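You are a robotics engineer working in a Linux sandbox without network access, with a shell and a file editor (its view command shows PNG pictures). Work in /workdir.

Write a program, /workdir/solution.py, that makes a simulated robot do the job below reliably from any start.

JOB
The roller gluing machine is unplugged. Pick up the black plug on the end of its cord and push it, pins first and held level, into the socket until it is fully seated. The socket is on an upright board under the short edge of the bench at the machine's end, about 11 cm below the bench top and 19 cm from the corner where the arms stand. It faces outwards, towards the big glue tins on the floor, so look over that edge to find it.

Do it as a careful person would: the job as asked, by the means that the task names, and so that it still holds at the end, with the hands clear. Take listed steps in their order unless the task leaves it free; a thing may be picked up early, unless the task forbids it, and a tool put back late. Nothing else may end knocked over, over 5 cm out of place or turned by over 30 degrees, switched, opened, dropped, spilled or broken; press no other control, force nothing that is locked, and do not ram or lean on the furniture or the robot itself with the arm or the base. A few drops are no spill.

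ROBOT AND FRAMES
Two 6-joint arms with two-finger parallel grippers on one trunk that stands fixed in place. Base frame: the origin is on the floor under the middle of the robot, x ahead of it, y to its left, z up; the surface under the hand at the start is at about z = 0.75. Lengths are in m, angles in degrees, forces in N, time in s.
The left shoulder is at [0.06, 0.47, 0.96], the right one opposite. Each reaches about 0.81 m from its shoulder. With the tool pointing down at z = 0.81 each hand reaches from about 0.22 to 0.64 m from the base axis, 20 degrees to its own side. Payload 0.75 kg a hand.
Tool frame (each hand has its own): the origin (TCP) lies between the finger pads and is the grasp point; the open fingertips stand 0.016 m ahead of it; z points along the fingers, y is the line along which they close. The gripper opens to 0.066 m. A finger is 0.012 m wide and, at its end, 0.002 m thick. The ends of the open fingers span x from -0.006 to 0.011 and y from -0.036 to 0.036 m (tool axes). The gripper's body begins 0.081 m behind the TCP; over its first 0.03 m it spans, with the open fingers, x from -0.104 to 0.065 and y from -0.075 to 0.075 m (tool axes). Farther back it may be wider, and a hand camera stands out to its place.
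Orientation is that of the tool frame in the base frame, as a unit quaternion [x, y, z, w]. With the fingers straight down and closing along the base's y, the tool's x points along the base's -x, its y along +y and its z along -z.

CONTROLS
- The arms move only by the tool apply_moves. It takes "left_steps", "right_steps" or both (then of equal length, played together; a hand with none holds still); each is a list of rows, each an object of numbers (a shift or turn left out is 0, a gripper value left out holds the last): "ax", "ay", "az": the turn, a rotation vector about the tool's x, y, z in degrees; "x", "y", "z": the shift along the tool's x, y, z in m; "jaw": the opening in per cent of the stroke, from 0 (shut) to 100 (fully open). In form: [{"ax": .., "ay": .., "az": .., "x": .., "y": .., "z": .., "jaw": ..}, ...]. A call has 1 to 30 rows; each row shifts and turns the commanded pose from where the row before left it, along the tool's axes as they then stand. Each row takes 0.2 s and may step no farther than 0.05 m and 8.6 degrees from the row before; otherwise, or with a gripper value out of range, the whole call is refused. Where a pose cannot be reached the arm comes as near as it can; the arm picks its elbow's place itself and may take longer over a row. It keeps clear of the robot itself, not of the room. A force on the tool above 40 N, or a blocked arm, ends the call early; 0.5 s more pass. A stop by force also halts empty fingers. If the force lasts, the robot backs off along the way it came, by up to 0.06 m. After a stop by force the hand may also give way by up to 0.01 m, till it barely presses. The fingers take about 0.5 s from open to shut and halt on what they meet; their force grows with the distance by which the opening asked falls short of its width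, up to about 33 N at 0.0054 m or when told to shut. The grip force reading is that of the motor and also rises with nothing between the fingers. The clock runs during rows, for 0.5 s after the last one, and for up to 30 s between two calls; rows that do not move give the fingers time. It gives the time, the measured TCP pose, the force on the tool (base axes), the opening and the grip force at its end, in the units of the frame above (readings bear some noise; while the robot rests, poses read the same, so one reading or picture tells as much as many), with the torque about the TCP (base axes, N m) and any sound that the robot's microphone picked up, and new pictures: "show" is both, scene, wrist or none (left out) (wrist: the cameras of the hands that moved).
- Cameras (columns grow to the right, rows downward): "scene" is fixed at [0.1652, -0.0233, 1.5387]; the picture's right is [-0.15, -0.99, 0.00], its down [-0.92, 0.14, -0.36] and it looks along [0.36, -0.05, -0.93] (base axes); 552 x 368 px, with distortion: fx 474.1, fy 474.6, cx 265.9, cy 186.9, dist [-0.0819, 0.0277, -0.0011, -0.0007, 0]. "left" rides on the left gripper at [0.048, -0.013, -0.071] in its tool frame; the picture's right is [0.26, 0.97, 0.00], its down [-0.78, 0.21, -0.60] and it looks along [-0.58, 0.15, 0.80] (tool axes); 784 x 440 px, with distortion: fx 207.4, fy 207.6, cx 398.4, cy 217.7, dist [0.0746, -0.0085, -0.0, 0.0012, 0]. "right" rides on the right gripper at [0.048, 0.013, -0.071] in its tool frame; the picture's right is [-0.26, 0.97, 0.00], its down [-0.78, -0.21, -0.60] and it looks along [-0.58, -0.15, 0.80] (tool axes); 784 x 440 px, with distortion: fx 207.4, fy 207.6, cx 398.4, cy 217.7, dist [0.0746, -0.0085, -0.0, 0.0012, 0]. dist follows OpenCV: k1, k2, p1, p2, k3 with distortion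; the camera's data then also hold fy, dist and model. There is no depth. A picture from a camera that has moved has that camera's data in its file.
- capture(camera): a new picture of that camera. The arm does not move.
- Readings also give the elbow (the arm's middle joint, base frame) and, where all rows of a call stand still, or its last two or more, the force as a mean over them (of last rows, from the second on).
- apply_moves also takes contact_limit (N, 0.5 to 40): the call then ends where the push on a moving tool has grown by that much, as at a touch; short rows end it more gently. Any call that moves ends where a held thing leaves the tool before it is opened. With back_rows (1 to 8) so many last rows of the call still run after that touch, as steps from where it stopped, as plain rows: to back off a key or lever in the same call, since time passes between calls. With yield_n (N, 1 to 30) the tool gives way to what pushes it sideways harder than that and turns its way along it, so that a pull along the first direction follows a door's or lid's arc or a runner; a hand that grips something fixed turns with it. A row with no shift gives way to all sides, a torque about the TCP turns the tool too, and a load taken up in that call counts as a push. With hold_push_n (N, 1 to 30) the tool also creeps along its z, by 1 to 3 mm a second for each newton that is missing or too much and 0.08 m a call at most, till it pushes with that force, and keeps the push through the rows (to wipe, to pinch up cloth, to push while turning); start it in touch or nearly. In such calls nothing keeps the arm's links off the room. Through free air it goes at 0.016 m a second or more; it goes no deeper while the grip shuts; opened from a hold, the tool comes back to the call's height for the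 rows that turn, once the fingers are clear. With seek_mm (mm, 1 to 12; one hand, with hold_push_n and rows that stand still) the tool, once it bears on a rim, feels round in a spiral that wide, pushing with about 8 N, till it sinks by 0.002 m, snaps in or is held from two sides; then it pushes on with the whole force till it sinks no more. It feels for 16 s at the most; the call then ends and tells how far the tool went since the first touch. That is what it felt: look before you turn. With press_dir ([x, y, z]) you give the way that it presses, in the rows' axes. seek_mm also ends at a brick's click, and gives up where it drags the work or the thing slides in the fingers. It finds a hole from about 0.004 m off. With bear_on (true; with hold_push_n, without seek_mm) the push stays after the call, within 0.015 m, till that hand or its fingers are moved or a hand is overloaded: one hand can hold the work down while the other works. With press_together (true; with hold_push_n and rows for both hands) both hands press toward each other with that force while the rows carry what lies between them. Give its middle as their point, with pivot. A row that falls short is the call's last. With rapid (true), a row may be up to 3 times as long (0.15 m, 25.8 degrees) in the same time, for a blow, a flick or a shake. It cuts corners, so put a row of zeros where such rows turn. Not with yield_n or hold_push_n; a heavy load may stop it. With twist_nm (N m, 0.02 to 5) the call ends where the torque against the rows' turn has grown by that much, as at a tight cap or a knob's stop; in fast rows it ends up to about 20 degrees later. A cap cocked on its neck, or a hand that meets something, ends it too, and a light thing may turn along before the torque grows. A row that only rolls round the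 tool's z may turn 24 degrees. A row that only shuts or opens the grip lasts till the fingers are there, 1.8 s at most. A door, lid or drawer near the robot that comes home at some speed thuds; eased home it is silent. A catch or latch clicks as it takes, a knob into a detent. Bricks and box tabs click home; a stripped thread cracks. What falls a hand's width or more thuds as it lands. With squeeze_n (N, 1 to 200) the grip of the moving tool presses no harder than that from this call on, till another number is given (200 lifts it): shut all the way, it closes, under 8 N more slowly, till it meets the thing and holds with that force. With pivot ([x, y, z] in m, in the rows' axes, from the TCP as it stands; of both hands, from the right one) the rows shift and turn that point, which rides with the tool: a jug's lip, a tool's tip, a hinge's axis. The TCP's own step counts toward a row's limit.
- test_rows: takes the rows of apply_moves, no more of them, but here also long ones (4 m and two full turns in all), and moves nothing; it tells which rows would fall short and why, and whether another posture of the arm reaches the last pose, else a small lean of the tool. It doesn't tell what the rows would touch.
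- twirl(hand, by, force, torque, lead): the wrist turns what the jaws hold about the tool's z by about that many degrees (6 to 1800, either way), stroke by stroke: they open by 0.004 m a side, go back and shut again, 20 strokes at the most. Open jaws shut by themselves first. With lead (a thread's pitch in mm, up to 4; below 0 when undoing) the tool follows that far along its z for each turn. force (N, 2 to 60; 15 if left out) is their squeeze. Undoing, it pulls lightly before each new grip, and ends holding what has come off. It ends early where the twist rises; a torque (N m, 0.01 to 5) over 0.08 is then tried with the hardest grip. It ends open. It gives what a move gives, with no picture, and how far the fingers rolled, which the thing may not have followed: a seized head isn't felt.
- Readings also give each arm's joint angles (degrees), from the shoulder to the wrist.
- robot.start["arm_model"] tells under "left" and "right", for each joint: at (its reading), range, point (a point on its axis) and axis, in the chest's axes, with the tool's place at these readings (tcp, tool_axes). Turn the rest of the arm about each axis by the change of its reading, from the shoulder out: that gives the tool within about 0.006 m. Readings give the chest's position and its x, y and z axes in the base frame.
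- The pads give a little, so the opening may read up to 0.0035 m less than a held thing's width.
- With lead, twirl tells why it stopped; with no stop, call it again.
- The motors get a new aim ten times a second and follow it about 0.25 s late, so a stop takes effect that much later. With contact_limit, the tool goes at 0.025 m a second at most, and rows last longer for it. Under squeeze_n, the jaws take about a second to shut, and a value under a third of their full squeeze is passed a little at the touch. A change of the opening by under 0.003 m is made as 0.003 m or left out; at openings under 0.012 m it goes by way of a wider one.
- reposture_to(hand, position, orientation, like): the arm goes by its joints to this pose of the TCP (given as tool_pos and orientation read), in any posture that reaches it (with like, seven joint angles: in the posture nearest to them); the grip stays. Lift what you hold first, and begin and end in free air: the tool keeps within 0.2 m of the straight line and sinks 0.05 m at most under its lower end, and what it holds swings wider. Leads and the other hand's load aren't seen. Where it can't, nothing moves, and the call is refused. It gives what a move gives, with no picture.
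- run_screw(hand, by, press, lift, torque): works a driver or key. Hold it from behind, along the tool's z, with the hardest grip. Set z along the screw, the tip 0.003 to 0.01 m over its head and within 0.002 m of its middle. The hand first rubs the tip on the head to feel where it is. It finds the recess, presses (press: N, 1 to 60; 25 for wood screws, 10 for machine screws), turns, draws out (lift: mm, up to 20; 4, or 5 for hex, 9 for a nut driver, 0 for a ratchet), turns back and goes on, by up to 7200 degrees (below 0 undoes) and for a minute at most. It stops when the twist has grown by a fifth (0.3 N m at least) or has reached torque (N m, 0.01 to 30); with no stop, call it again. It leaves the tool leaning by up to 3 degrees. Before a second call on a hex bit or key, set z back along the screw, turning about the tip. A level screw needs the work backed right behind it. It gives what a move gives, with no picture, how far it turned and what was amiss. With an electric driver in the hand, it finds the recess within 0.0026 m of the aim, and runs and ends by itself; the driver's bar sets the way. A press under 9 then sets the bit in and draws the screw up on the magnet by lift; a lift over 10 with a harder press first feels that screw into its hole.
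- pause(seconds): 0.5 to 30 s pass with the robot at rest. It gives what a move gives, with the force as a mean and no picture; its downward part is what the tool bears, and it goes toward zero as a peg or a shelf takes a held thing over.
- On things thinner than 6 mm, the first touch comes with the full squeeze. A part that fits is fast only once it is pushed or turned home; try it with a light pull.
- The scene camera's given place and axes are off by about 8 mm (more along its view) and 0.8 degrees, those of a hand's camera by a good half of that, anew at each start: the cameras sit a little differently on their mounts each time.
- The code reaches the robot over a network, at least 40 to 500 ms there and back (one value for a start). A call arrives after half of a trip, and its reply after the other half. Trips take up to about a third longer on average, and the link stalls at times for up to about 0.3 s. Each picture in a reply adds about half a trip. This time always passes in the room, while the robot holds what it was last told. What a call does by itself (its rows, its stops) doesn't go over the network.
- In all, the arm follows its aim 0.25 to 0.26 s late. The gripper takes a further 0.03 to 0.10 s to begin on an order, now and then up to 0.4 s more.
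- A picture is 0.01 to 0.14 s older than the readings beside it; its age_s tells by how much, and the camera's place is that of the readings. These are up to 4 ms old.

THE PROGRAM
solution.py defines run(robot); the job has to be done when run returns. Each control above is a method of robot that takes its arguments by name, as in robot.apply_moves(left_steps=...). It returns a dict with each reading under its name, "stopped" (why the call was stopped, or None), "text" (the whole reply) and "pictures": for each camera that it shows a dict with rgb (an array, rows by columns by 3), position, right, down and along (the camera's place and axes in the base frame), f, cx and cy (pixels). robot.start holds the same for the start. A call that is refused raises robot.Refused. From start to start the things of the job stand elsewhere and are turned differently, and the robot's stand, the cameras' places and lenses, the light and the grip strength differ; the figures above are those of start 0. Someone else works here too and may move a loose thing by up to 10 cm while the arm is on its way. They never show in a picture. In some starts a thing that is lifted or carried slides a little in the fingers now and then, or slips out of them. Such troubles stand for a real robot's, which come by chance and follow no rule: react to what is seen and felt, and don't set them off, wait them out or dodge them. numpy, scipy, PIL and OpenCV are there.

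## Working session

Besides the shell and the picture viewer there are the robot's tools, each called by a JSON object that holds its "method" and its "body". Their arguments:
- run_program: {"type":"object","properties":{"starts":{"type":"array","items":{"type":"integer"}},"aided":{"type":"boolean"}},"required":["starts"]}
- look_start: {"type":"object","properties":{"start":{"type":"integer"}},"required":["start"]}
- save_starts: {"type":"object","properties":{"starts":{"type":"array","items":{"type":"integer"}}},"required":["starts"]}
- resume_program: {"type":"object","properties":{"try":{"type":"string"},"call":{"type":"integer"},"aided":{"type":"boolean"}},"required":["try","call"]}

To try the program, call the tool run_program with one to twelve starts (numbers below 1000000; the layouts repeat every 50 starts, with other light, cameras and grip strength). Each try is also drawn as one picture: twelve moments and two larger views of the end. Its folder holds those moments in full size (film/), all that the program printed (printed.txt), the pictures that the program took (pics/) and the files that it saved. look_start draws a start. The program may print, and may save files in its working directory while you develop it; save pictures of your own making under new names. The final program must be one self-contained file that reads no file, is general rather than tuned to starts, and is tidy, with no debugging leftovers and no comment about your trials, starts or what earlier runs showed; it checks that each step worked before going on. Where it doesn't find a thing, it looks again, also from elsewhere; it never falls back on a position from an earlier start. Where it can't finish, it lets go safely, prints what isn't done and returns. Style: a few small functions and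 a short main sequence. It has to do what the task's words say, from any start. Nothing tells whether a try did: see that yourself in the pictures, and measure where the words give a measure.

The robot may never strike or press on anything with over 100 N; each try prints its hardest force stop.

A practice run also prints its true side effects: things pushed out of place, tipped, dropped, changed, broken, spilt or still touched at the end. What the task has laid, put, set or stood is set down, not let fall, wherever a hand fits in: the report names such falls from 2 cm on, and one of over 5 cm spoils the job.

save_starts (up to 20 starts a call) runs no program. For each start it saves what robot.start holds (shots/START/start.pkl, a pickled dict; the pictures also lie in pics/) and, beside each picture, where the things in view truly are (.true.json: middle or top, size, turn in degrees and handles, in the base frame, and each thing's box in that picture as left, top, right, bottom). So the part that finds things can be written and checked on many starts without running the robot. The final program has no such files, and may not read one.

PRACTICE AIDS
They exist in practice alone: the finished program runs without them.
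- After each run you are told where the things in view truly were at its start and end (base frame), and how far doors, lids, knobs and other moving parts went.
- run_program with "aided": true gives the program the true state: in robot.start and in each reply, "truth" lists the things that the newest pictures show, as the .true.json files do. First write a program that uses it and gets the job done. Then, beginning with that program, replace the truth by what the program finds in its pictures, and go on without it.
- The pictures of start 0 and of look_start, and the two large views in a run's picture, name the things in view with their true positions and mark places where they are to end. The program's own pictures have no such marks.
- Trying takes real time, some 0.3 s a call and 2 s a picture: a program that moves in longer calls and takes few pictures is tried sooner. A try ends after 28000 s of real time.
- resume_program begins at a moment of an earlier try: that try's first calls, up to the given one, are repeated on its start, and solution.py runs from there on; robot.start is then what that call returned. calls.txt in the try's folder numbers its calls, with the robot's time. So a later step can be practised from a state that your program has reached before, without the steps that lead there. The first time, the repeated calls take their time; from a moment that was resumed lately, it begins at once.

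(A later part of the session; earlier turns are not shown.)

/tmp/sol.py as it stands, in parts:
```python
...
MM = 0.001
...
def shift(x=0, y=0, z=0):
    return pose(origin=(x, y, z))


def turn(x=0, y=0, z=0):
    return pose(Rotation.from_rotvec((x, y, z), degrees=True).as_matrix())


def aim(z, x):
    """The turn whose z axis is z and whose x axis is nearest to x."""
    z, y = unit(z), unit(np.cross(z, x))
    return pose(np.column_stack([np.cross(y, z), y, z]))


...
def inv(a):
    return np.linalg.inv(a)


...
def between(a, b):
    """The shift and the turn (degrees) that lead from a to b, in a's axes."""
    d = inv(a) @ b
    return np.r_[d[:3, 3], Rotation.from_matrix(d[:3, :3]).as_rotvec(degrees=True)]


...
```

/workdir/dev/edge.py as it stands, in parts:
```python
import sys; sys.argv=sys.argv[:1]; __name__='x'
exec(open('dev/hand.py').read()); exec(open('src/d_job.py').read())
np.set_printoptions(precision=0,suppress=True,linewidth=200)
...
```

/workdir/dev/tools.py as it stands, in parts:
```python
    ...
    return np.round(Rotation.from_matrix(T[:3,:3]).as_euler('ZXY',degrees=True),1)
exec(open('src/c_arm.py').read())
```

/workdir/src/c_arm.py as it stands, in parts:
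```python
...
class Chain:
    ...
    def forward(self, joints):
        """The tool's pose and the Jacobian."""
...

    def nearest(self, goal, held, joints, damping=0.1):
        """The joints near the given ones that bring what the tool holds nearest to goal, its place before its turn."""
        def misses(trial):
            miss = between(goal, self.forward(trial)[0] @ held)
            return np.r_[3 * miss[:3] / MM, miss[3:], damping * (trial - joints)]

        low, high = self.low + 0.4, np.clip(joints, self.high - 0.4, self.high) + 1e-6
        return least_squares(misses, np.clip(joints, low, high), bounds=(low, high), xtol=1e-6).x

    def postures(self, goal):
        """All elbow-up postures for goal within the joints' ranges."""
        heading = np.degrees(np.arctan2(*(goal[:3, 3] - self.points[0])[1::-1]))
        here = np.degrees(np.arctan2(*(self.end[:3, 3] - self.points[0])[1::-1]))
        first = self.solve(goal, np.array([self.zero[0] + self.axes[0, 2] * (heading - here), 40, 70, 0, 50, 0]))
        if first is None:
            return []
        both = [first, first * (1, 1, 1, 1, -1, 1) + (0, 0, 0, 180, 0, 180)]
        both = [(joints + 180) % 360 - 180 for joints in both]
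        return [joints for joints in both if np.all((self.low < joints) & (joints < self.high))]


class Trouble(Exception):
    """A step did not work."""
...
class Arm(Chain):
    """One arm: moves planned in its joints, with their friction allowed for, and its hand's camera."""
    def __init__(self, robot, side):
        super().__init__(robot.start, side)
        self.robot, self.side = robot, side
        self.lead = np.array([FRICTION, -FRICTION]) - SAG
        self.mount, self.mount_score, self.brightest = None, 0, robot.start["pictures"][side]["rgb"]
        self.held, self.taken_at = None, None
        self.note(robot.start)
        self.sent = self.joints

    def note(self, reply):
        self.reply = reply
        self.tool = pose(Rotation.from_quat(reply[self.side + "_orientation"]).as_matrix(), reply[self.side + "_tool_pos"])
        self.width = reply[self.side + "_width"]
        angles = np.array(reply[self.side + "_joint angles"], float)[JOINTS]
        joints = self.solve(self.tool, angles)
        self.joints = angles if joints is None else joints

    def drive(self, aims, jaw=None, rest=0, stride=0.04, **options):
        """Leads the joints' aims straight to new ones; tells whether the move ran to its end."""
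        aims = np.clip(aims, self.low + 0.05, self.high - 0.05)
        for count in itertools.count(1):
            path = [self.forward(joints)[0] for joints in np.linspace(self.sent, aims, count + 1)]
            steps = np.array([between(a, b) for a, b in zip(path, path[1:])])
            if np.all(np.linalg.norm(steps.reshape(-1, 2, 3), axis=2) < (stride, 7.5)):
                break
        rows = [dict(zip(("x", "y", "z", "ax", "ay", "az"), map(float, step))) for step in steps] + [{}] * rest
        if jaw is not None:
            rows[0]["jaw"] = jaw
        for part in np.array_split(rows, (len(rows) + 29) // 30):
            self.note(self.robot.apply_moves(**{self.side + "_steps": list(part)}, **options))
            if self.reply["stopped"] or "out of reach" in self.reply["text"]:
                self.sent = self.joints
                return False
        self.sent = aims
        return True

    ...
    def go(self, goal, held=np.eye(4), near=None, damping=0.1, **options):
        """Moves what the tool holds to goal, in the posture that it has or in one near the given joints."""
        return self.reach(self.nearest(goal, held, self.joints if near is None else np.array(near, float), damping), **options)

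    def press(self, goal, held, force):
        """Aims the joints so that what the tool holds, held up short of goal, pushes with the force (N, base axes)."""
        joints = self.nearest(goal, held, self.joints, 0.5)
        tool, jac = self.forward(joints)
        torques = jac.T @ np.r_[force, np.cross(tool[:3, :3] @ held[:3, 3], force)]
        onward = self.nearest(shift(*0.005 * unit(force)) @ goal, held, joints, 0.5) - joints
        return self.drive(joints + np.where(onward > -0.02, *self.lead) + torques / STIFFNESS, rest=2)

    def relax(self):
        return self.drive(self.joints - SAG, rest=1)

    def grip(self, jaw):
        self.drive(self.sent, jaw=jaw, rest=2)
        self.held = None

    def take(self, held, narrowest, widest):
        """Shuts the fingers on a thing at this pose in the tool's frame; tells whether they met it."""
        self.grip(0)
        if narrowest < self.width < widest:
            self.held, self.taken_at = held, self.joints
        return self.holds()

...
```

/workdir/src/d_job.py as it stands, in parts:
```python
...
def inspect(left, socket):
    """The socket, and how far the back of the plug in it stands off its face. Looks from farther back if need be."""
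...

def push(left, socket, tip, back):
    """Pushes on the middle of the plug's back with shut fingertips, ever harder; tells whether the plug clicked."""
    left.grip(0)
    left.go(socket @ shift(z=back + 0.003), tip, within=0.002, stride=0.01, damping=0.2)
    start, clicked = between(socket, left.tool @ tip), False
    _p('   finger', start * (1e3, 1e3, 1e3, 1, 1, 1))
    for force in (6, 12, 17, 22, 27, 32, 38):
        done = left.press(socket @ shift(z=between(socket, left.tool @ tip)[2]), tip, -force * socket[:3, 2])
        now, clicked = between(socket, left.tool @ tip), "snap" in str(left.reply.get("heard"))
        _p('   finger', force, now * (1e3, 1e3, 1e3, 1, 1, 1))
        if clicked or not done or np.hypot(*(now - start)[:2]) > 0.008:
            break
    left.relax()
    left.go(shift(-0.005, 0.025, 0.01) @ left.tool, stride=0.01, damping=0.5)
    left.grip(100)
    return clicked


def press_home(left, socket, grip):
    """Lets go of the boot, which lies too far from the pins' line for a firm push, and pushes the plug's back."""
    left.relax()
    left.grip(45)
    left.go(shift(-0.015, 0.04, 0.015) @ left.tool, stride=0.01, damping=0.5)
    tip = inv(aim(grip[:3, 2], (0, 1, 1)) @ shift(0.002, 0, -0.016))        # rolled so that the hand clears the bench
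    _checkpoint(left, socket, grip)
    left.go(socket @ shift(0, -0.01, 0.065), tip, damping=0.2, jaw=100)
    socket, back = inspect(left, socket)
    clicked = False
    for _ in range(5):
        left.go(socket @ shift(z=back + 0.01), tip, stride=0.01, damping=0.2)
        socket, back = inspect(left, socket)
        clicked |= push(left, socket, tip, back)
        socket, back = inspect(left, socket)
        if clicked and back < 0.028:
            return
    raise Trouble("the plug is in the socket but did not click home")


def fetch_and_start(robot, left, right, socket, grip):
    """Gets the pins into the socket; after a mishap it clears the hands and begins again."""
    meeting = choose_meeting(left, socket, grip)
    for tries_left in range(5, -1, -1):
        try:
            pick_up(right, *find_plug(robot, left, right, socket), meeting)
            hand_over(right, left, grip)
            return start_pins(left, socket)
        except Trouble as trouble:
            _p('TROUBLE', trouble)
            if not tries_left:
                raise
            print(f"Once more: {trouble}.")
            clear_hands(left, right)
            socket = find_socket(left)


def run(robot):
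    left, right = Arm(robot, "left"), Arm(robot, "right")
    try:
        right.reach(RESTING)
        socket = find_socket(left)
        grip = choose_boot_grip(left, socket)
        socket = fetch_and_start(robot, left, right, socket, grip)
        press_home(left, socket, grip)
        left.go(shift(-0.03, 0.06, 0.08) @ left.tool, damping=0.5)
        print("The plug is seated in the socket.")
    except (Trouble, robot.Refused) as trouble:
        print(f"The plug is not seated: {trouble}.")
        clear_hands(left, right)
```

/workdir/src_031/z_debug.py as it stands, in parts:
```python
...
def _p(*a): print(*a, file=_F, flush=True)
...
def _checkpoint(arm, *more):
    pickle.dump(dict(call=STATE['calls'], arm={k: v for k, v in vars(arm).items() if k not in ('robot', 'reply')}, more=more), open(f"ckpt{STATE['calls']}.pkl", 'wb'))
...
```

```bash
cd /workdir && cp -r src src_034 && python - <<'EOF'
import re
p='src/c_arm.py'; s=open(p).read()
old=s[s.index("    def nearest(self, goal"):s.index("    def postures(self")]
s=s.replace(old,"")
new='''    def nearest(self, goal, held, joints, damping=0.1):
        """The joints near the given ones that bring what the tool holds nearest to goal, its place before its turn."""
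        def misses(trial):
            miss = between(goal, self.forward(trial)[0] @ held)
            return np.r_[3 * miss[:3] / MM, miss[3:], damping * (trial - joints)]

        low, high = self.low + 0.4, np.clip(joints, self.high - 0.2 - np.maximum(self.lead[0], 0.2), self.high) + 1e-6
        return least_squares(misses, np.clip(joints, low, high), bounds=(low, high), xtol=1e-6).x

'''
s=s.replace("    def drive(self, aims, jaw", new+"    def drive(self, aims, jaw")
s=s.replace('''        self.held, self.taken_at = None, None
        self.note(robot.start)
        self.sent = self.joints
''','''        self.held, self.taken_at, self.other = None, None, None
        self.halt(robot.start)
''')
s=s.replace('''        self.joints = angles if joints is None else joints

''','''        self.joints = angles if joints is None else joints

    def halt(self, reply):
        """At the start and after a stop of either arm, the rows count from where the tool stands."""
        self.note(reply)
        self.sent = self.joints

''')
s=s.replace('''            if self.reply["stopped"] or "out of reach" in self.reply["text"]:
                self.sent = self.joints
                return False
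''','''            if self.reply["stopped"]:
                self.other.halt(self.reply)
            if self.reply["stopped"] or "out of reach" in self.reply["text"]:
                self.halt(self.reply)
                return False
''')
open(p,'w').write(s)

p='src/d_job.py'; s=open(p).read()
s=s.replace('''    left, right = Arm(robot, "left"), Arm(robot, "right")
''','''    left, right = Arm(robot, "left"), Arm(robot, "right")
    left.other, right.other = right, left
''')
old=s[s.index("def push(left"):s.index("def press_home(")]
new='''def push(left, socket, tip):
    """Pushes on the middle of the plug's back with the shut fingertips, ever harder; tells whether the plug clicked."""
    for force in (6, 12, 17, 22, 27, 32, 38):
        off = between(socket, left.tool @ tip)
        _p('   finger', force, off * (1e3, 1e3, 1e3, 1, 1, 1))
        if np.hypot(*off[:2]) > 0.009:
            break
        done = left.press(socket @ shift(z=off[2]), tip, -force * socket[:3, 2])
        if "snap" in str(left.reply.get("heard")):
            return True
        if not done:
            break
    return False


'''
s=s.replace(old,new)
s=s.replace('''        left.go(socket @ shift(z=back + 0.01), tip, stride=0.01, damping=0.2)
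        socket, back = inspect(left, socket)
        clicked |= push(left, socket, tip, back)
        socket, back = inspect(left, socket)
''','''        left.go(socket @ shift(z=back + 0.018), tip, stride=0.01, damping=0.2)
        socket, back = inspect(left, socket)
        left.grip(0)
        if left.width < 0.003:
            left.go(socket @ shift(z=back + 0.003), tip, within=0.002, stride=0.01, damping=0.2)
            clicked |= push(left, socket, tip)
            left.relax()
        else:
            left.grip(100)
        left.go(shift(-0.005, 0.025, 0.01) @ left.tool, stride=0.01, damping=0.5)
        left.grip(100)
        socket, back = inspect(left, socket)
''')
open(p,'w').write(s)
EOF
diff -r src_034 src; grep -h "finger" runs/034*/debug.txt | grep -v "c[0-9]" | head -80
```

```text
diff -r src_034/c_arm.py src/c_arm.py
47,55d46
<     def nearest(self, goal, held, joints, damping=0.1):
<         """The joints near the given ones that bring what the tool holds nearest to goal, its place before its turn."""
<         def misses(trial):
<             miss = between(goal, self.forward(trial)[0] @ held)
<             return np.r_[3 * miss[:3] / MM, miss[3:], damping * (trial - joints)]
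< 
<         low, high = self.low + 0.4, np.clip(joints, self.high - 0.4, self.high) + 1e-6
<         return least_squares(misses, np.clip(joints, low, high), bounds=(low, high), xtol=1e-6).x
< 
85,87c76,77
<         self.held, self.taken_at = None, None
<         self.note(robot.start)
<         self.sent = self.joints
---
>         self.held, self.taken_at, self.other = None, None, None
>         self.halt(robot.start)
96a87,100
>     def halt(self, reply):
>         """At the start and after a stop of either arm, the rows count from where the tool stands."""
>         self.note(reply)
>         self.sent = self.joints
> 
>     def nearest(self, goal, held, joints, damping=0.1):
>         """The joints near the given ones that bring what the tool holds nearest to goal, its place before its turn."""
>         def misses(trial):
>             miss = between(goal, self.forward(trial)[0] @ held)
>             return np.r_[3 * miss[:3] / MM, miss[3:], damping * (trial - joints)]
> 
>         low, high = self.low + 0.4, np.clip(joints, self.high - 0.2 - np.maximum(self.lead[0], 0.2), self.high) + 1e-6
>         return least_squares(misses, np.clip(joints, low, high), bounds=(low, high), xtol=1e-6).x
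> 
109a114,115
>             if self.reply["stopped"]:
>                 self.other.halt(self.reply)
111c117
<                 self.sent = self.joints
---
>                 self.halt(self.reply)
diff -r src_034/d_job.py src/d_job.py
307,312c307,308
< def push(left, socket, tip, back):
<     """Pushes on the middle of the plug's back with shut fingertips, ever harder; tells whether the plug clicked."""
<     left.grip(0)
<     left.go(socket @ shift(z=back + 0.003), tip, within=0.002, stride=0.01, damping=0.2)
<     start, clicked = between(socket, left.tool @ tip), False
<     _p('   finger', start * (1e3, 1e3, 1e3, 1, 1, 1))
---
> def push(left, socket, tip):
>     """Pushes on the middle of the plug's back with the shut fingertips, ever harder; tells whether the plug clicked."""
314,317c310,312
<         done = left.press(socket @ shift(z=between(socket, left.tool @ tip)[2]), tip, -force * socket[:3, 2])
<         now, clicked = between(socket, left.tool @ tip), "snap" in str(left.reply.get("heard"))
<         _p('   finger', force, now * (1e3, 1e3, 1e3, 1, 1, 1))
<         if clicked or not done or np.hypot(*(now - start)[:2]) > 0.008:
---
>         off = between(socket, left.tool @ tip)
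>         _p('   finger', force, off * (1e3, 1e3, 1e3, 1, 1, 1))
>         if np.hypot(*off[:2]) > 0.009:
319,322c314,319
<     left.relax()
<     left.go(shift(-0.005, 0.025, 0.01) @ left.tool, stride=0.01, damping=0.5)
<     left.grip(100)
<     return clicked
---
>         done = left.press(socket @ shift(z=off[2]), tip, -force * socket[:3, 2])
>         if "snap" in str(left.reply.get("heard")):
>             return True
>         if not done:
>             break
>     return False
336c333
<         left.go(socket @ shift(z=back + 0.01), tip, stride=0.01, damping=0.2)
---
>         left.go(socket @ shift(z=back + 0.018), tip, stride=0.01, damping=0.2)
338c335,343
<         clicked |= push(left, socket, tip, back)
---
>         left.grip(0)
>         if left.width < 0.003:
>             left.go(socket @ shift(z=back + 0.003), tip, within=0.002, stride=0.01, damping=0.2)
>             clicked |= push(left, socket, tip)
>             left.relax()
>         else:
>             left.grip(100)
>         left.go(shift(-0.005, 0.025, 0.01) @ left.tool, stride=0.01, damping=0.5)
>         left.grip(100)
363a369
>     left.other, right.other = right, left
   finger [-2.3 -0.7 40.   4.8 -2.7  1.4]
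   finger 6 [-1.6 -2.2 38.2  4.8 -2.3  1.1]
   finger 12 [-4.9 -4.8 30.7  4.4 -1.8  1.1]
   finger 17 [-5.2 -5.7 28.1  4.3 -2.3  0.8]
   finger 22 [-5.7 -5.4 27.2  4.3 -2.3  0.8]
   finger 27 [-5.2 -5.2 27.5  4.3 -2.5  0.9]
   finger 32 [-4.1 -7.8 24.9  4.  -2.2  0.6]
   finger 38 [-1.1 -9.8 24.6  3.8 -2.4  0.4]
   finger [-16.8   7.2  32.2   3.1  -0.4   2.2]
   finger 6 [-17.2   7.3  31.7   3.4  -2.1   2.5]
   finger [ 0.1 -1.6 36.7  1.1  0.1  0.8]
   finger 6 [-1.4 -0.2 34.8  0.9  0.2  0.9]
   finger 12 [-2.9 -1.  31.4  0.8  0.5  0.6]
   finger 17 [-0.4 -1.7 29.7  0.6  0.4  0.2]
   finger 22 [-0.7 -4.2 24.8  0.1  0.4 -0.2]
   finger [ 0.8 -0.3 35.7  0.5  0.6 -0.2]
   finger 6 [ 1.3 -1.  34.4  0.3  0.9 -0.7]
   finger 12 [ 1.3 -3.2 29.7 -0.4  1.1 -0.8]
   finger 17 [ 4.9 -4.5 27.8 -0.6  1.  -1.4]
   finger 22 [ 8.2 -7.5 24.6 -0.9  0.8 -1.7]
   finger [-0.1  0.6 37.1  1.4 -0.   1.5]
   finger 6 [-0.4 -0.3 34.4  1.2  0.2  1.1]
   finger 12 [ 0.2 -3.5 29.5  0.8  0.2  1. ]
   finger 17 [ 4.8 -8.6 24.3  0.2  0.2  0.4]
   finger [-0.4  1.  37.2  1.4  0.6  2.5]
   finger 6 [-3.7  1.2 33.7  1.4  1.1  2.7]
   finger 12 [-0.2 -2.2 30.   0.9  1.   2.1]
   finger 17 [ 4.1 -4.4 28.   0.8  0.7  1.6]
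   finger 22 [ 3.4 -5.6 23.8  0.7  0.8  1.8]
   finger [-0.8  0.5 36.   0.1  0.8  2.2]
   finger 6 [ 0.2  0.1 34.6  0.1  0.7  2. ]
   finger 12 [ 0.  -1.6 30.4 -0.1  1.3  1.8]
   finger 17 [ 3.6 -2.6 28.9 -0.2  0.8  1.6]
   finger 22 [ 4.9 -5.  25.  -0.5  0.8  1.4]
   finger [ 0.  -4.3 36.3  3.7 -2.8 -0.1]
   finger 6 [-1.7 -6.2 32.6  3.4 -2.5  0.2]
   finger 12 [-0.4 -8.4 30.1  3.1 -2.3  0.1]
   finger 17 [-0.4 -8.6 29.8  3.2 -2.4  0. ]
   finger 22 [-0.4 -8.7 29.6  3.3 -2.2 -0.1]
   finger 27 [  1.2 -10.7  28.4   2.8  -2.5  -0.3]
   finger 32 [  1.5 -10.9  28.4   2.9  -2.6  -0.4]
   finger 38 [  1.4 -11.   28.3   3.   -2.4  -0.4]
   finger [-1.1 -2.4 31.2  3.1 -2.3  0.2]
   finger 6 [-2.6 -2.6 29.8  3.  -2.3  0.1]
   finger 12 [-2.8 -2.7 29.5  2.9 -2.1  0.1]
   finger 17 [-3.1 -2.6 29.2  3.  -2.2  0.2]
   finger 22 [-3.5 -5.  26.2  2.7 -2.1 -0.2]
```

```bash
cd /workdir && python - <<'EOF'
p='src/c_arm.py'; s=open(p).read()
s=s.replace('''        self.held, self.taken_at, self.other = None, None, None
''','''        self.held, self.taken_at, self.other, self.clicked = None, None, None, False
''')
s=s.replace('''            if self.reply["stopped"]:
                self.other.halt''','''            self.clicked |= "snap" in str(self.reply.get("heard"))
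            if self.reply["stopped"]:
                self.other.halt''')
s=s.replace('''            self.held, self.taken_at = held, self.joints
''','''            self.held, self.taken_at, self.clicked = held, self.joints, False
''')
open(p,'w').write(s)

p='src/d_job.py'; s=open(p).read()
old=s[s.index("def push(left"):s.index("def fetch_and_start(")]
new='''def push(left, socket, tip, back):
    """Pushes on the middle of the plug's back with shut fingertips, ever harder till it clicks, and backs off open."""
    left.grip(0)
    if left.width > 0.003:
        left.grip(100)
    else:
        left.go(socket @ shift(z=back + 0.003), tip, within=0.002, stride=0.01, damping=0.2)
        for force in (6, 12, 17, 22, 27, 32, 38):
            off = between(socket, left.tool @ tip)
            _p('   finger', force, off * (1e3, 1e3, 1e3, 1, 1, 1))
            if np.hypot(*off[:2]) > 0.01 or not left.press(socket @ shift(z=off[2]), tip, -force * socket[:3, 2]) or left.clicked:
                break
        left.relax()
    left.go(shift(-0.005, 0.025, 0.01) @ left.tool, stride=0.01, damping=0.5)
    left.grip(100)


def press_home(left, socket, grip):
    """Lets go of the boot, which lies too far from the pins' line for a firm push, and pushes the plug's back."""
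    left.relax()
    left.grip(45)
    left.go(shift(-0.015, 0.04, 0.015) @ left.tool, stride=0.01, damping=0.5)
    tip = inv(aim(grip[:3, 2], (0, 1, 1)) @ shift(0.002, 0, -0.016))        # rolled so that the hand clears the bench
    _checkpoint(left, socket, grip)
    left.go(socket @ shift(0, -0.01, 0.065), tip, damping=0.2, jaw=100)
    socket, back = inspect(left, socket)
    for _ in range(5):
        left.go(socket @ shift(z=back + 0.018), tip, stride=0.01, damping=0.2)
        socket, back = inspect(left, socket)
        push(left, socket, tip, back)
        socket, back = inspect(left, socket)
        if left.clicked and back < 0.028:
            return
    raise Trouble("the plug is in the socket but did not click home")


'''
s=s.replace(old,new)
open(p,'w').write(s)
EOF
./build.sh && grep -n "snap" runs/03[34]*/debug.txt | head -30
```

```text
runs/033_start1/debug.txt:126:  !! 70 press_home>push>press>drive None snap []
runs/033_start10/debug.txt:159:  !! 88 press_home>push>press>drive None snap []
runs/033_start28/debug.txt:139:  !! 72 press_home>push>press>drive None snap []
runs/033_start29/debug.txt:592:  !! 275 press_home>push>press>drive None snap []
runs/033_start4/debug.txt:180:  !! 107 press_home>push>press>drive stopped in row 3 (left hand): the force on the tool passed its limit at 40 N (the readings are from after the stop); the commanded pose is now the measured one snap []
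runs/033_start5/debug.txt:147:  !! 83 press_home>push>press>drive None snap []
runs/033_start9/debug.txt:153:  !! 81 press_home>push>press>drive None snap []
runs/034_start109/debug.txt:502:  !! 233 press_home>push>press>drive None snap []
runs/034_start3/debug.txt:1261:  !! 608 press_home>push>press>drive None snap []
runs/034_start54/debug.txt:160:  !! 84 press_home>push>press>drive None snap []
runs/034_start60/debug.txt:126:  !! 68 press_home>push>press>drive None snap []
runs/034_start63/debug.txt:120:  !! 66 press_home>push>press>drive None snap []
runs/034_start78/debug.txt:140:  !! 72 press_home>push>press>drive None snap []
runs/034_start79/debug.txt:156:  !! 88 press_home>push>press>drive None snap []
```

{"method": "run_program", "body": {"starts": [29,3,9,109,8,4,13,26], "aided": true}}

```text
start 29: the program ran to its end; ended at 72 s after 35 calls; force stops 0; side effects: gluer plug is still touched; gluer cord is still touched; picture: runs/035_start29/film.png
truly, at the start (base frame, m): roller gluing machine plug middle [0.557, -0.243, 0.771], turned 115.0 degrees; socket middle [0.53, -0.052, 0.64], turned -180.0 degrees; wooden mallet middle [0.794, -0.366, 0.804], turned 151.0 degrees; white work tray middle [0.665, -0.435, 0.765], turned 90.0 degrees; tangle of rubber bands middle [0.759, -0.335, 0.769], turned 105.0 degrees; tangle of rubber bands middle [0.737, -0.254, 0.769], turned 105.0 degrees; batch card middle [0.652, -0.62, 0.759], turned 99.0 degrees; glued block of batch cards middle [0.648, -0.625, 0.755], turned 92.0 degrees; tangle of rubber bands middle [0.715, -0.17, 0.769], turned 105.0 degrees
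truly, at the end (base frame, m): roller gluing machine plug middle [0.552, 0.026, 0.804], turned 7.0 degrees; socket middle [0.53, -0.052, 0.64], turned -180.0 degrees; roller gluing machine cord middle [0.738, -0.006, 0.682]; tangle of rubber bands middle [0.715, -0.17, 0.769], turned 105.0 degrees; tangle of rubber bands middle [0.773, -0.155, 0.769], turned 105.0 degrees; tangle of rubber bands middle [0.737, -0.254, 0.769], turned 105.0 degrees; rubber band tin middle [0.766, -0.245, 0.769], turned 105.0 degrees; wooden mallet middle [0.794, -0.366, 0.804], turned 151.0 degrees; white work tray middle [0.665, -0.435, 0.765], turned 90.0 degrees; tangle of rubber bands middle [0.759, -0.335, 0.769], turned 105.0 degrees; batch card middle [0.652, -0.62, 0.759], turned 99.0 degrees; glued block of batch cards middle [0.648, -0.625, 0.755], turned 92.0 degrees
kpt{STATE['calls']}.pkl", 'wb'))
    ~~~~~~~~~~~^^^^^^^^^^^^^^^^^^^^^^^^^^^^^^^^^^^^^^^^^^^^^^^^^^^^^^^^^^^^^^^^^^^^^^^^^^^^^^^^^^^^^^^^^^^^^^^^^^^^^^^^^^^^^^^^^^^^^^^^^^^^^^^^^^^^^^^^^^^^^^^^^^^^^^^^
_pickle.PicklingError: Can't pickle <class '<run_path>.Arm'>: import of module '<run_path>' failed

start 3: the program ran to its end; ended at 198 s after 95 calls; force stops 0; side effects: gluer plug is still touched; gluer cord is still touched; picture: runs/035_start3/film.png
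truly, at the start (base frame, m): roller gluing machine plug middle [0.443, -0.06, 0.766], turned -55.0 degrees; socket middle [0.48, -0.002, 0.64], turned -180.0 degrees; wooden mallet middle [0.744, -0.316, 0.804], turned 151.0 degrees; roller gluing machine cord middle [0.576, 0.002, 0.661]; tangle of rubber bands middle [0.665, -0.12, 0.769], turned 105.0 degrees
truly, at the end (base frame, m): roller gluing machine plug middle [0.482, 0.068, 0.805], turned 1.0 degrees; socket middle [0.48, -0.002, 0.64], turned -180.0 degrees; roller gluing machine cord middle [0.611, 0.024, 0.735]; tangle of rubber bands middle [0.665, -0.12, 0.769], turned 105.0 degrees; tangle of rubber bands middle [0.723, -0.105, 0.769], turned 105.0 degrees; tangle of rubber bands middle [0.687, -0.204, 0.769], turned 105.0 degrees; rubber band tin middle [0.716, -0.195, 0.769], turned 105.0 degrees; wooden mallet middle [0.744, -0.316, 0.804], turned 151.0 degrees; white work tray middle [0.615, -0.385, 0.765], turned 90.0 degrees; batch card middle [0.602, -0.57, 0.759], turned 99.0 degrees; glued block of batch cards middle [0.598, -0.575, 0.755], turned 92.0 degrees; rubber stamp middle [0.595, -0.7, 0.79], turned 90.0 degrees; tangle of rubber bands middle [0.709, -0.285, 0.769], turned 105.0 degrees
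Once more: the plug left the right hand.
Once more: the plug had to be stood up first.
kpt{STATE['calls']}.pkl", 'wb'))
    ~~~~~~~~~~~^^^^^^^^^^^^^^^^^^^^^^^^^^^^^^^^^^^^^^^^^^^^^^^^^^^^^^^^^^^^^^^^^^^^^^^^^^^^^^^^^^^^^^^^^^^^^^^^^^^^^^^^^^^^^^^^^^^^^^^^^^^^^^^^^^^^^^^^^^^^^^^^^^^^^^^^
_pickle.PicklingError: Can't pickle <class '<run_path>.Arm'>: import of module '<run_path>' failed

start 9: the program ran to its end; ended at 62 s after 38 calls; force stops 0; side effects: gluer plug is still touched; gluer cord is still touched; picture: runs/035_start9/film.png
truly, at the start (base frame, m): roller gluing machine plug middle [0.523, -0.135, 0.771], turned -85.0 degrees; socket middle [0.53, -0.052, 0.64], turned -180.0 degrees; wooden mallet middle [0.795, -0.366, 0.804], turned 151.0 degrees
truly, at the end (base frame, m): roller gluing machine plug middle [0.508, 0.017, 0.807], turned 2.0 degrees; socket middle [0.53, -0.052, 0.64], turned -180.0 degrees; roller gluing machine cord middle [0.648, -0.023, 0.74]; rubber band tin middle [0.766, -0.244, 0.769], turned 105.0 degrees; wooden mallet middle [0.795, -0.366, 0.804], turned 151.0 degrees; white work tray middle [0.665, -0.435, 0.765], turned 90.0 degrees; batch card middle [0.652, -0.62, 0.759], turned 99.0 degrees; glued block of batch cards middle [0.648, -0.625, 0.755], turned 92.0 degrees
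kpt{STATE['calls']}.pkl", 'wb'))
    ~~~~~~~~~~~^^^^^^^^^^^^^^^^^^^^^^^^^^^^^^^^^^^^^^^^^^^^^^^^^^^^^^^^^^^^^^^^^^^^^^^^^^^^^^^^^^^^^^^^^^^^^^^^^^^^^^^^^^^^^^^^^^^^^^^^^^^^^^^^^^^^^^^^^^^^^^^^^^^^^^^^
_pickle.PicklingError: Can't pickle <class '<run_path>.Arm'>: import of module '<run_path>' failed

start 109: the program ran to its end; ended at 90 s after 51 calls; force stops 0; side effects: gluer plug is still touched; gluer cord is still touched; picture: runs/035_start109/film.png
truly, at the start (base frame, m): roller gluing machine plug middle [0.523, -0.136, 0.771], turned -85.0 degrees; socket middle [0.53, -0.052, 0.64], turned -180.0 degrees; wooden mallet middle [0.794, -0.366, 0.804], turned 151.0 degrees; white work tray middle [0.665, -0.435, 0.765], turned 90.0 degrees
truly, at the end (base frame, m): roller gluing machine plug middle [0.508, 0.016, 0.808], turned 3.0 degrees; socket middle [0.53, -0.052, 0.64], turned -180.0 degrees; roller gluing machine cord middle [0.648, -0.025, 0.74]; tangle of rubber bands middle [0.715, -0.17, 0.769], turned 105.0 degrees; tangle of rubber bands middle [0.773, -0.155, 0.769], turned 105.0 degrees; tangle of rubber bands middle [0.737, -0.254, 0.769], turned 105.0 degrees; rubber band tin middle [0.766, -0.245, 0.769], turned 105.0 degrees; wooden mallet middle [0.794, -0.366, 0.804], turned 151.0 degrees; tangle of rubber bands middle [0.795, -0.237, 0.769], turned 105.0 degrees; white work tray middle [0.665, -0.435, 0.765], turned 90.0 degrees; batch card middle [0.652, -0.62, 0.759], turned 99.0 degrees; glued block of batch cards middle [0.648, -0.625, 0.755], turned 92.0 degrees
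kpt{STATE['calls']}.pkl", 'wb'))
    ~~~~~~~~~~~^^^^^^^^^^^^^^^^^^^^^^^^^^^^^^^^^^^^^^^^^^^^^^^^^^^^^^^^^^^^^^^^^^^^^^^^^^^^^^^^^^^^^^^^^^^^^^^^^^^^^^^^^^^^^^^^^^^^^^^^^^^^^^^^^^^^^^^^^^^^^^^^^^^^^^^^
_pickle.PicklingError: Can't pickle <class '<run_path>.Arm'>: import of module '<run_path>' failed

start 8: the program ran to its end; ended at 249 s after 113 calls; force stops 0; side effects: gluer plug is still touched; gluer cord is still touched; picture: runs/035_start8/film.png
truly, at the start (base frame, m): roller gluing machine plug middle [0.396, -0.041, 0.766], turned -54.0 degrees; socket middle [0.48, -0.002, 0.64], turned -180.0 degrees; roller gluing machine cord middle [0.558, 0.003, 0.661]; wooden mallet middle [0.744, -0.316, 0.804], turned 151.0 degrees; tangle of rubber bands middle [0.665, -0.12, 0.769], turned 105.0 degrees
truly, at the end (base frame, m): roller gluing machine plug middle [0.479, 0.067, 0.804], turned 5.0 degrees; socket middle [0.48, -0.002, 0.64], turned -180.0 degrees; roller gluing machine cord middle [0.613, 0.026, 0.72]; tangle of rubber bands middle [0.665, -0.12, 0.769], turned 105.0 degrees; tangle of rubber bands middle [0.723, -0.105, 0.769], turned 105.0 degrees; tangle of rubber bands middle [0.687, -0.204, 0.769], turned 105.0 degrees; rubber band tin middle [0.716, -0.195, 0.769], turned 105.0 degrees; white work tray middle [0.615, -0.385, 0.765], turned 90.0 degrees; wooden mallet middle [0.744, -0.316, 0.804], turned 151.0 degrees; tangle of rubber bands middle [0.745, -0.187, 0.769], turned 105.0 degrees; batch card middle [0.602, -0.57, 0.759], turned 99.0 degrees; glued block of batch cards middle [0.598, -0.575, 0.755], turned 92.0 degrees; rubber stamp middle [0.595, -0.7, 0.79], turned 90.0 degrees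; tangle of rubber bands middle [0.709, -0.285, 0.769], turned 105.0 degrees
Once more: the plug had to be stood up first.
Once more: the plug was not gripped.
Once more: the plug was not gripped.
kpt{STATE['calls']}.pkl", 'wb'))
    ~~~~~~~~~~~^^^^^^^^^^^^^^^^^^^^^^^^^^^^^^^^^^^^^^^^^^^^^^^^^^^^^^^^^^^^^^^^^^^^^^^^^^^^^^^^^^^^^^^^^^^^^^^^^^^^^^^^^^^^^^^^^^^^^^^^^^^^^^^^^^^^^^^^^^^^^^^^^^^^^^^^
_pickle.PicklingError: Can't pickle <class '<run_path>.Arm'>: import of module '<run_path>' failed

start 4: the program ran to its end; ended at 89 s after 45 calls; force stops 4, the hardest at 40 N; side effects: gluer plug is still touched; gluer cord is still touched; picture: runs/035_start4/film.png
truly, at the start (base frame, m): roller gluing machine plug middle [0.511, -0.056, 0.771], turned -125.0 degrees; socket middle [0.48, 0.048, 0.64], turned -180.0 degrees; wooden mallet middle [0.744, -0.266, 0.804], turned 151.0 degrees; tangle of rubber bands middle [0.665, -0.07, 0.769], turned 105.0 degrees; tangle of rubber bands middle [0.687, -0.154, 0.769], turned 105.0 degrees; white work tray middle [0.615, -0.335, 0.765], turned 90.0 degrees
truly, at the end (base frame, m): roller gluing machine plug middle [0.481, 0.122, 0.791], turned 2.0 degrees; socket middle [0.48, 0.048, 0.64], turned -180.0 degrees; roller gluing machine cord middle [0.642, 0.076, 0.724]; tangle of rubber bands middle [0.665, -0.07, 0.769], turned 105.0 degrees; tangle of rubber bands middle [0.723, -0.055, 0.769], turned 105.0 degrees; tangle of rubber bands middle [0.687, -0.154, 0.769], turned 105.0 degrees; batch card middle [0.602, -0.52, 0.759], turned 99.0 degrees; glued block of batch cards middle [0.598, -0.525, 0.755], turned 92.0 degrees; rubber band tin middle [0.716, -0.145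, 0.769], turned 105.0 degrees; wooden mallet middle [0.744, -0.266, 0.804], turned 151.0 degrees; tangle of rubber bands middle [0.745, -0.137, 0.769], turned 105.0 degrees; white work tray middle [0.615, -0.335, 0.765], turned 90.0 degrees; rubber stamp middle [0.595, -0.65, 0.79], turned 90.0 degrees; tangle of rubber bands middle [0.709, -0.235, 0.769], turned 105.0 degrees
kpt{STATE['calls']}.pkl", 'wb'))
    ~~~~~~~~~~~^^^^^^^^^^^^^^^^^^^^^^^^^^^^^^^^^^^^^^^^^^^^^^^^^^^^^^^^^^^^^^^^^^^^^^^^^^^^^^^^^^^^^^^^^^^^^^^^^^^^^^^^^^^^^^^^^^^^^^^^^^^^^^^^^^^^^^^^^^^^^^^^^^^^^^^^
_pickle.PicklingError: Can't pickle <class '<run_path>.Arm'>: import of module '<run_path>' failed

start 13: the program ran to its end; ended at 150 s after 83 calls; force stops 0; side effects: gluer plug is still touched; gluer cord is still touched; picture: runs/035_start13/film.png
truly, at the start (base frame, m): roller gluing machine plug middle [0.396, -0.082, 0.771], turned -163.0 degrees; socket middle [0.48, 0.048, 0.64], turned -180.0 degrees; wooden mallet middle [0.745, -0.266, 0.804], turned 151.0 degrees; tangle of rubber bands middle [0.665, -0.07, 0.769], turned 105.0 degrees; tangle of rubber bands middle [0.687, -0.153, 0.769], turned 105.0 degrees; white work tray middle [0.615, -0.335, 0.765], turned 90.0 degrees
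truly, at the end (base frame, m): roller gluing machine plug middle [0.482, 0.123, 0.798], turned 8.0 degrees; socket middle [0.48, 0.048, 0.64], turned -180.0 degrees; roller gluing machine cord middle [0.649, 0.074, 0.712]; tangle of rubber bands middle [0.665, -0.07, 0.769], turned 105.0 degrees; tangle of rubber bands middle [0.687, -0.153, 0.769], turned 105.0 degrees; rubber band tin middle [0.716, -0.144, 0.769], turned 105.0 degrees; batch card middle [0.602, -0.52, 0.759], turned 99.0 degrees; glued block of batch cards middle [0.598, -0.525, 0.755], turned 92.0 degrees; wooden mallet middle [0.745, -0.266, 0.804], turned 151.0 degrees; white work tray middle [0.615, -0.335, 0.765], turned 90.0 degrees; rubber stamp middle [0.595, -0.65, 0.79], turned 90.0 degrees; tangle of rubber bands middle [0.709, -0.234, 0.769], turned 105.0 degrees
Once more: the plug left the right hand.
Once more: the plug was not lifted.
kpt{STATE['calls']}.pkl", 'wb'))
    ~~~~~~~~~~~^^^^^^^^^^^^^^^^^^^^^^^^^^^^^^^^^^^^^^^^^^^^^^^^^^^^^^^^^^^^^^^^^^^^^^^^^^^^^^^^^^^^^^^^^^^^^^^^^^^^^^^^^^^^^^^^^^^^^^^^^^^^^^^^^^^^^^^^^^^^^^^^^^^^^^^^
_pickle.PicklingError: Can't pickle <class '<run_path>.Arm'>: import of module '<run_path>' failed

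start 26: the program ran to its end; ended at 68 s after 40 calls; force stops 0; side effects: gluer plug is still touched; picture: runs/035_start26/film.png
truly, at the start (base frame, m): roller gluing machine plug middle [0.494, -0.135, 0.771], turned -157.0 degrees; socket middle [0.48, 0.048, 0.64], turned -180.0 degrees; wooden mallet middle [0.744, -0.266, 0.804], turned 151.0 degrees; white work tray middle [0.615, -0.335, 0.765], turned 90.0 degrees; tangle of rubber bands middle [0.709, -0.235, 0.769], turned 105.0 degrees; tangle of rubber bands middle [0.687, -0.154, 0.769], turned 105.0 degrees; glue pot lid middle [0.77, -0.359, 0.834], turned 90.0 degrees; tangle of rubber bands middle [0.665, -0.07, 0.769], turned 105.0 degrees; rubber band tin middle [0.716, -0.145, 0.769], turned 105.0 degrees; yellow pull ring middle [0.721, -0.409, 0.752], turned 98.0 degrees; yellow glue pot middle [0.77, -0.359, 0.793], turned 90.0 degrees; tangle of rubber bands middle [0.767, -0.219, 0.769], turned 105.0 degrees; tangle of rubber bands middle [0.745, -0.137, 0.769], turned 105.0 degrees; tangle of rubber bands middle [0.723, -0.055, 0.769], turned 105.0 degrees; tally sheet middle [0.737, -0.507, 0.764], its own corners [[0.822, -0.577, 0.763], [0.831, -0.45, 0.764], [0.652, -0.437, 0.764], [0.643, -0.565, 0.763]], 100% lying open; tally book middle [0.753, -0.509, 0.758], turned 86.0 degrees
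truly, at the end (base frame, m): roller gluing machine plug middle [0.472, 0.125, 0.796], turned 0.0 degrees; socket middle [0.48, 0.048, 0.64], turned -180.0 degrees; roller gluing machine cord middle [0.666, 0.084, 0.704]; tangle of rubber bands middle [0.665, -0.07, 0.769], turned 105.0 degrees; tangle of rubber bands middle [0.723, -0.055, 0.769], turned 105.0 degrees; tangle of rubber bands middle [0.687, -0.154, 0.769], turned 105.0 degrees; batch card middle [0.602, -0.52, 0.759], turned 99.0 degrees; glued block of batch cards middle [0.598, -0.525, 0.755], turned 92.0 degrees; rubber band tin middle [0.716, -0.145, 0.769], turned 105.0 degrees; wooden mallet middle [0.744, -0.266, 0.804], turned 151.0 degrees; tangle of rubber bands middle [0.745, -0.137, 0.769], turned 105.0 degrees; white work tray middle [0.615, -0.335, 0.765], turned 90.0 degrees; rubber stamp middle [0.595, -0.65, 0.79], turned 90.0 degrees; tangle of rubber bands middle [0.709, -0.235, 0.769], turned 105.0 degrees
kpt{STATE['calls']}.pkl", 'wb'))
    ~~~~~~~~~~~^^^^^^^^^^^^^^^^^^^^^^^^^^^^^^^^^^^^^^^^^^^^^^^^^^^^^^^^^^^^^^^^^^^^^^^^^^^^^^^^^^^^^^^^^^^^^^^^^^^^^^^^^^^^^^^^^^^^^^^^^^^^^^^^^^^^^^^^^^^^^^^^^^^^^^^^
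_pickle.PicklingError: Can't pickle <class '<run_path>.Arm'>: import of module '<run_path>' failed
```

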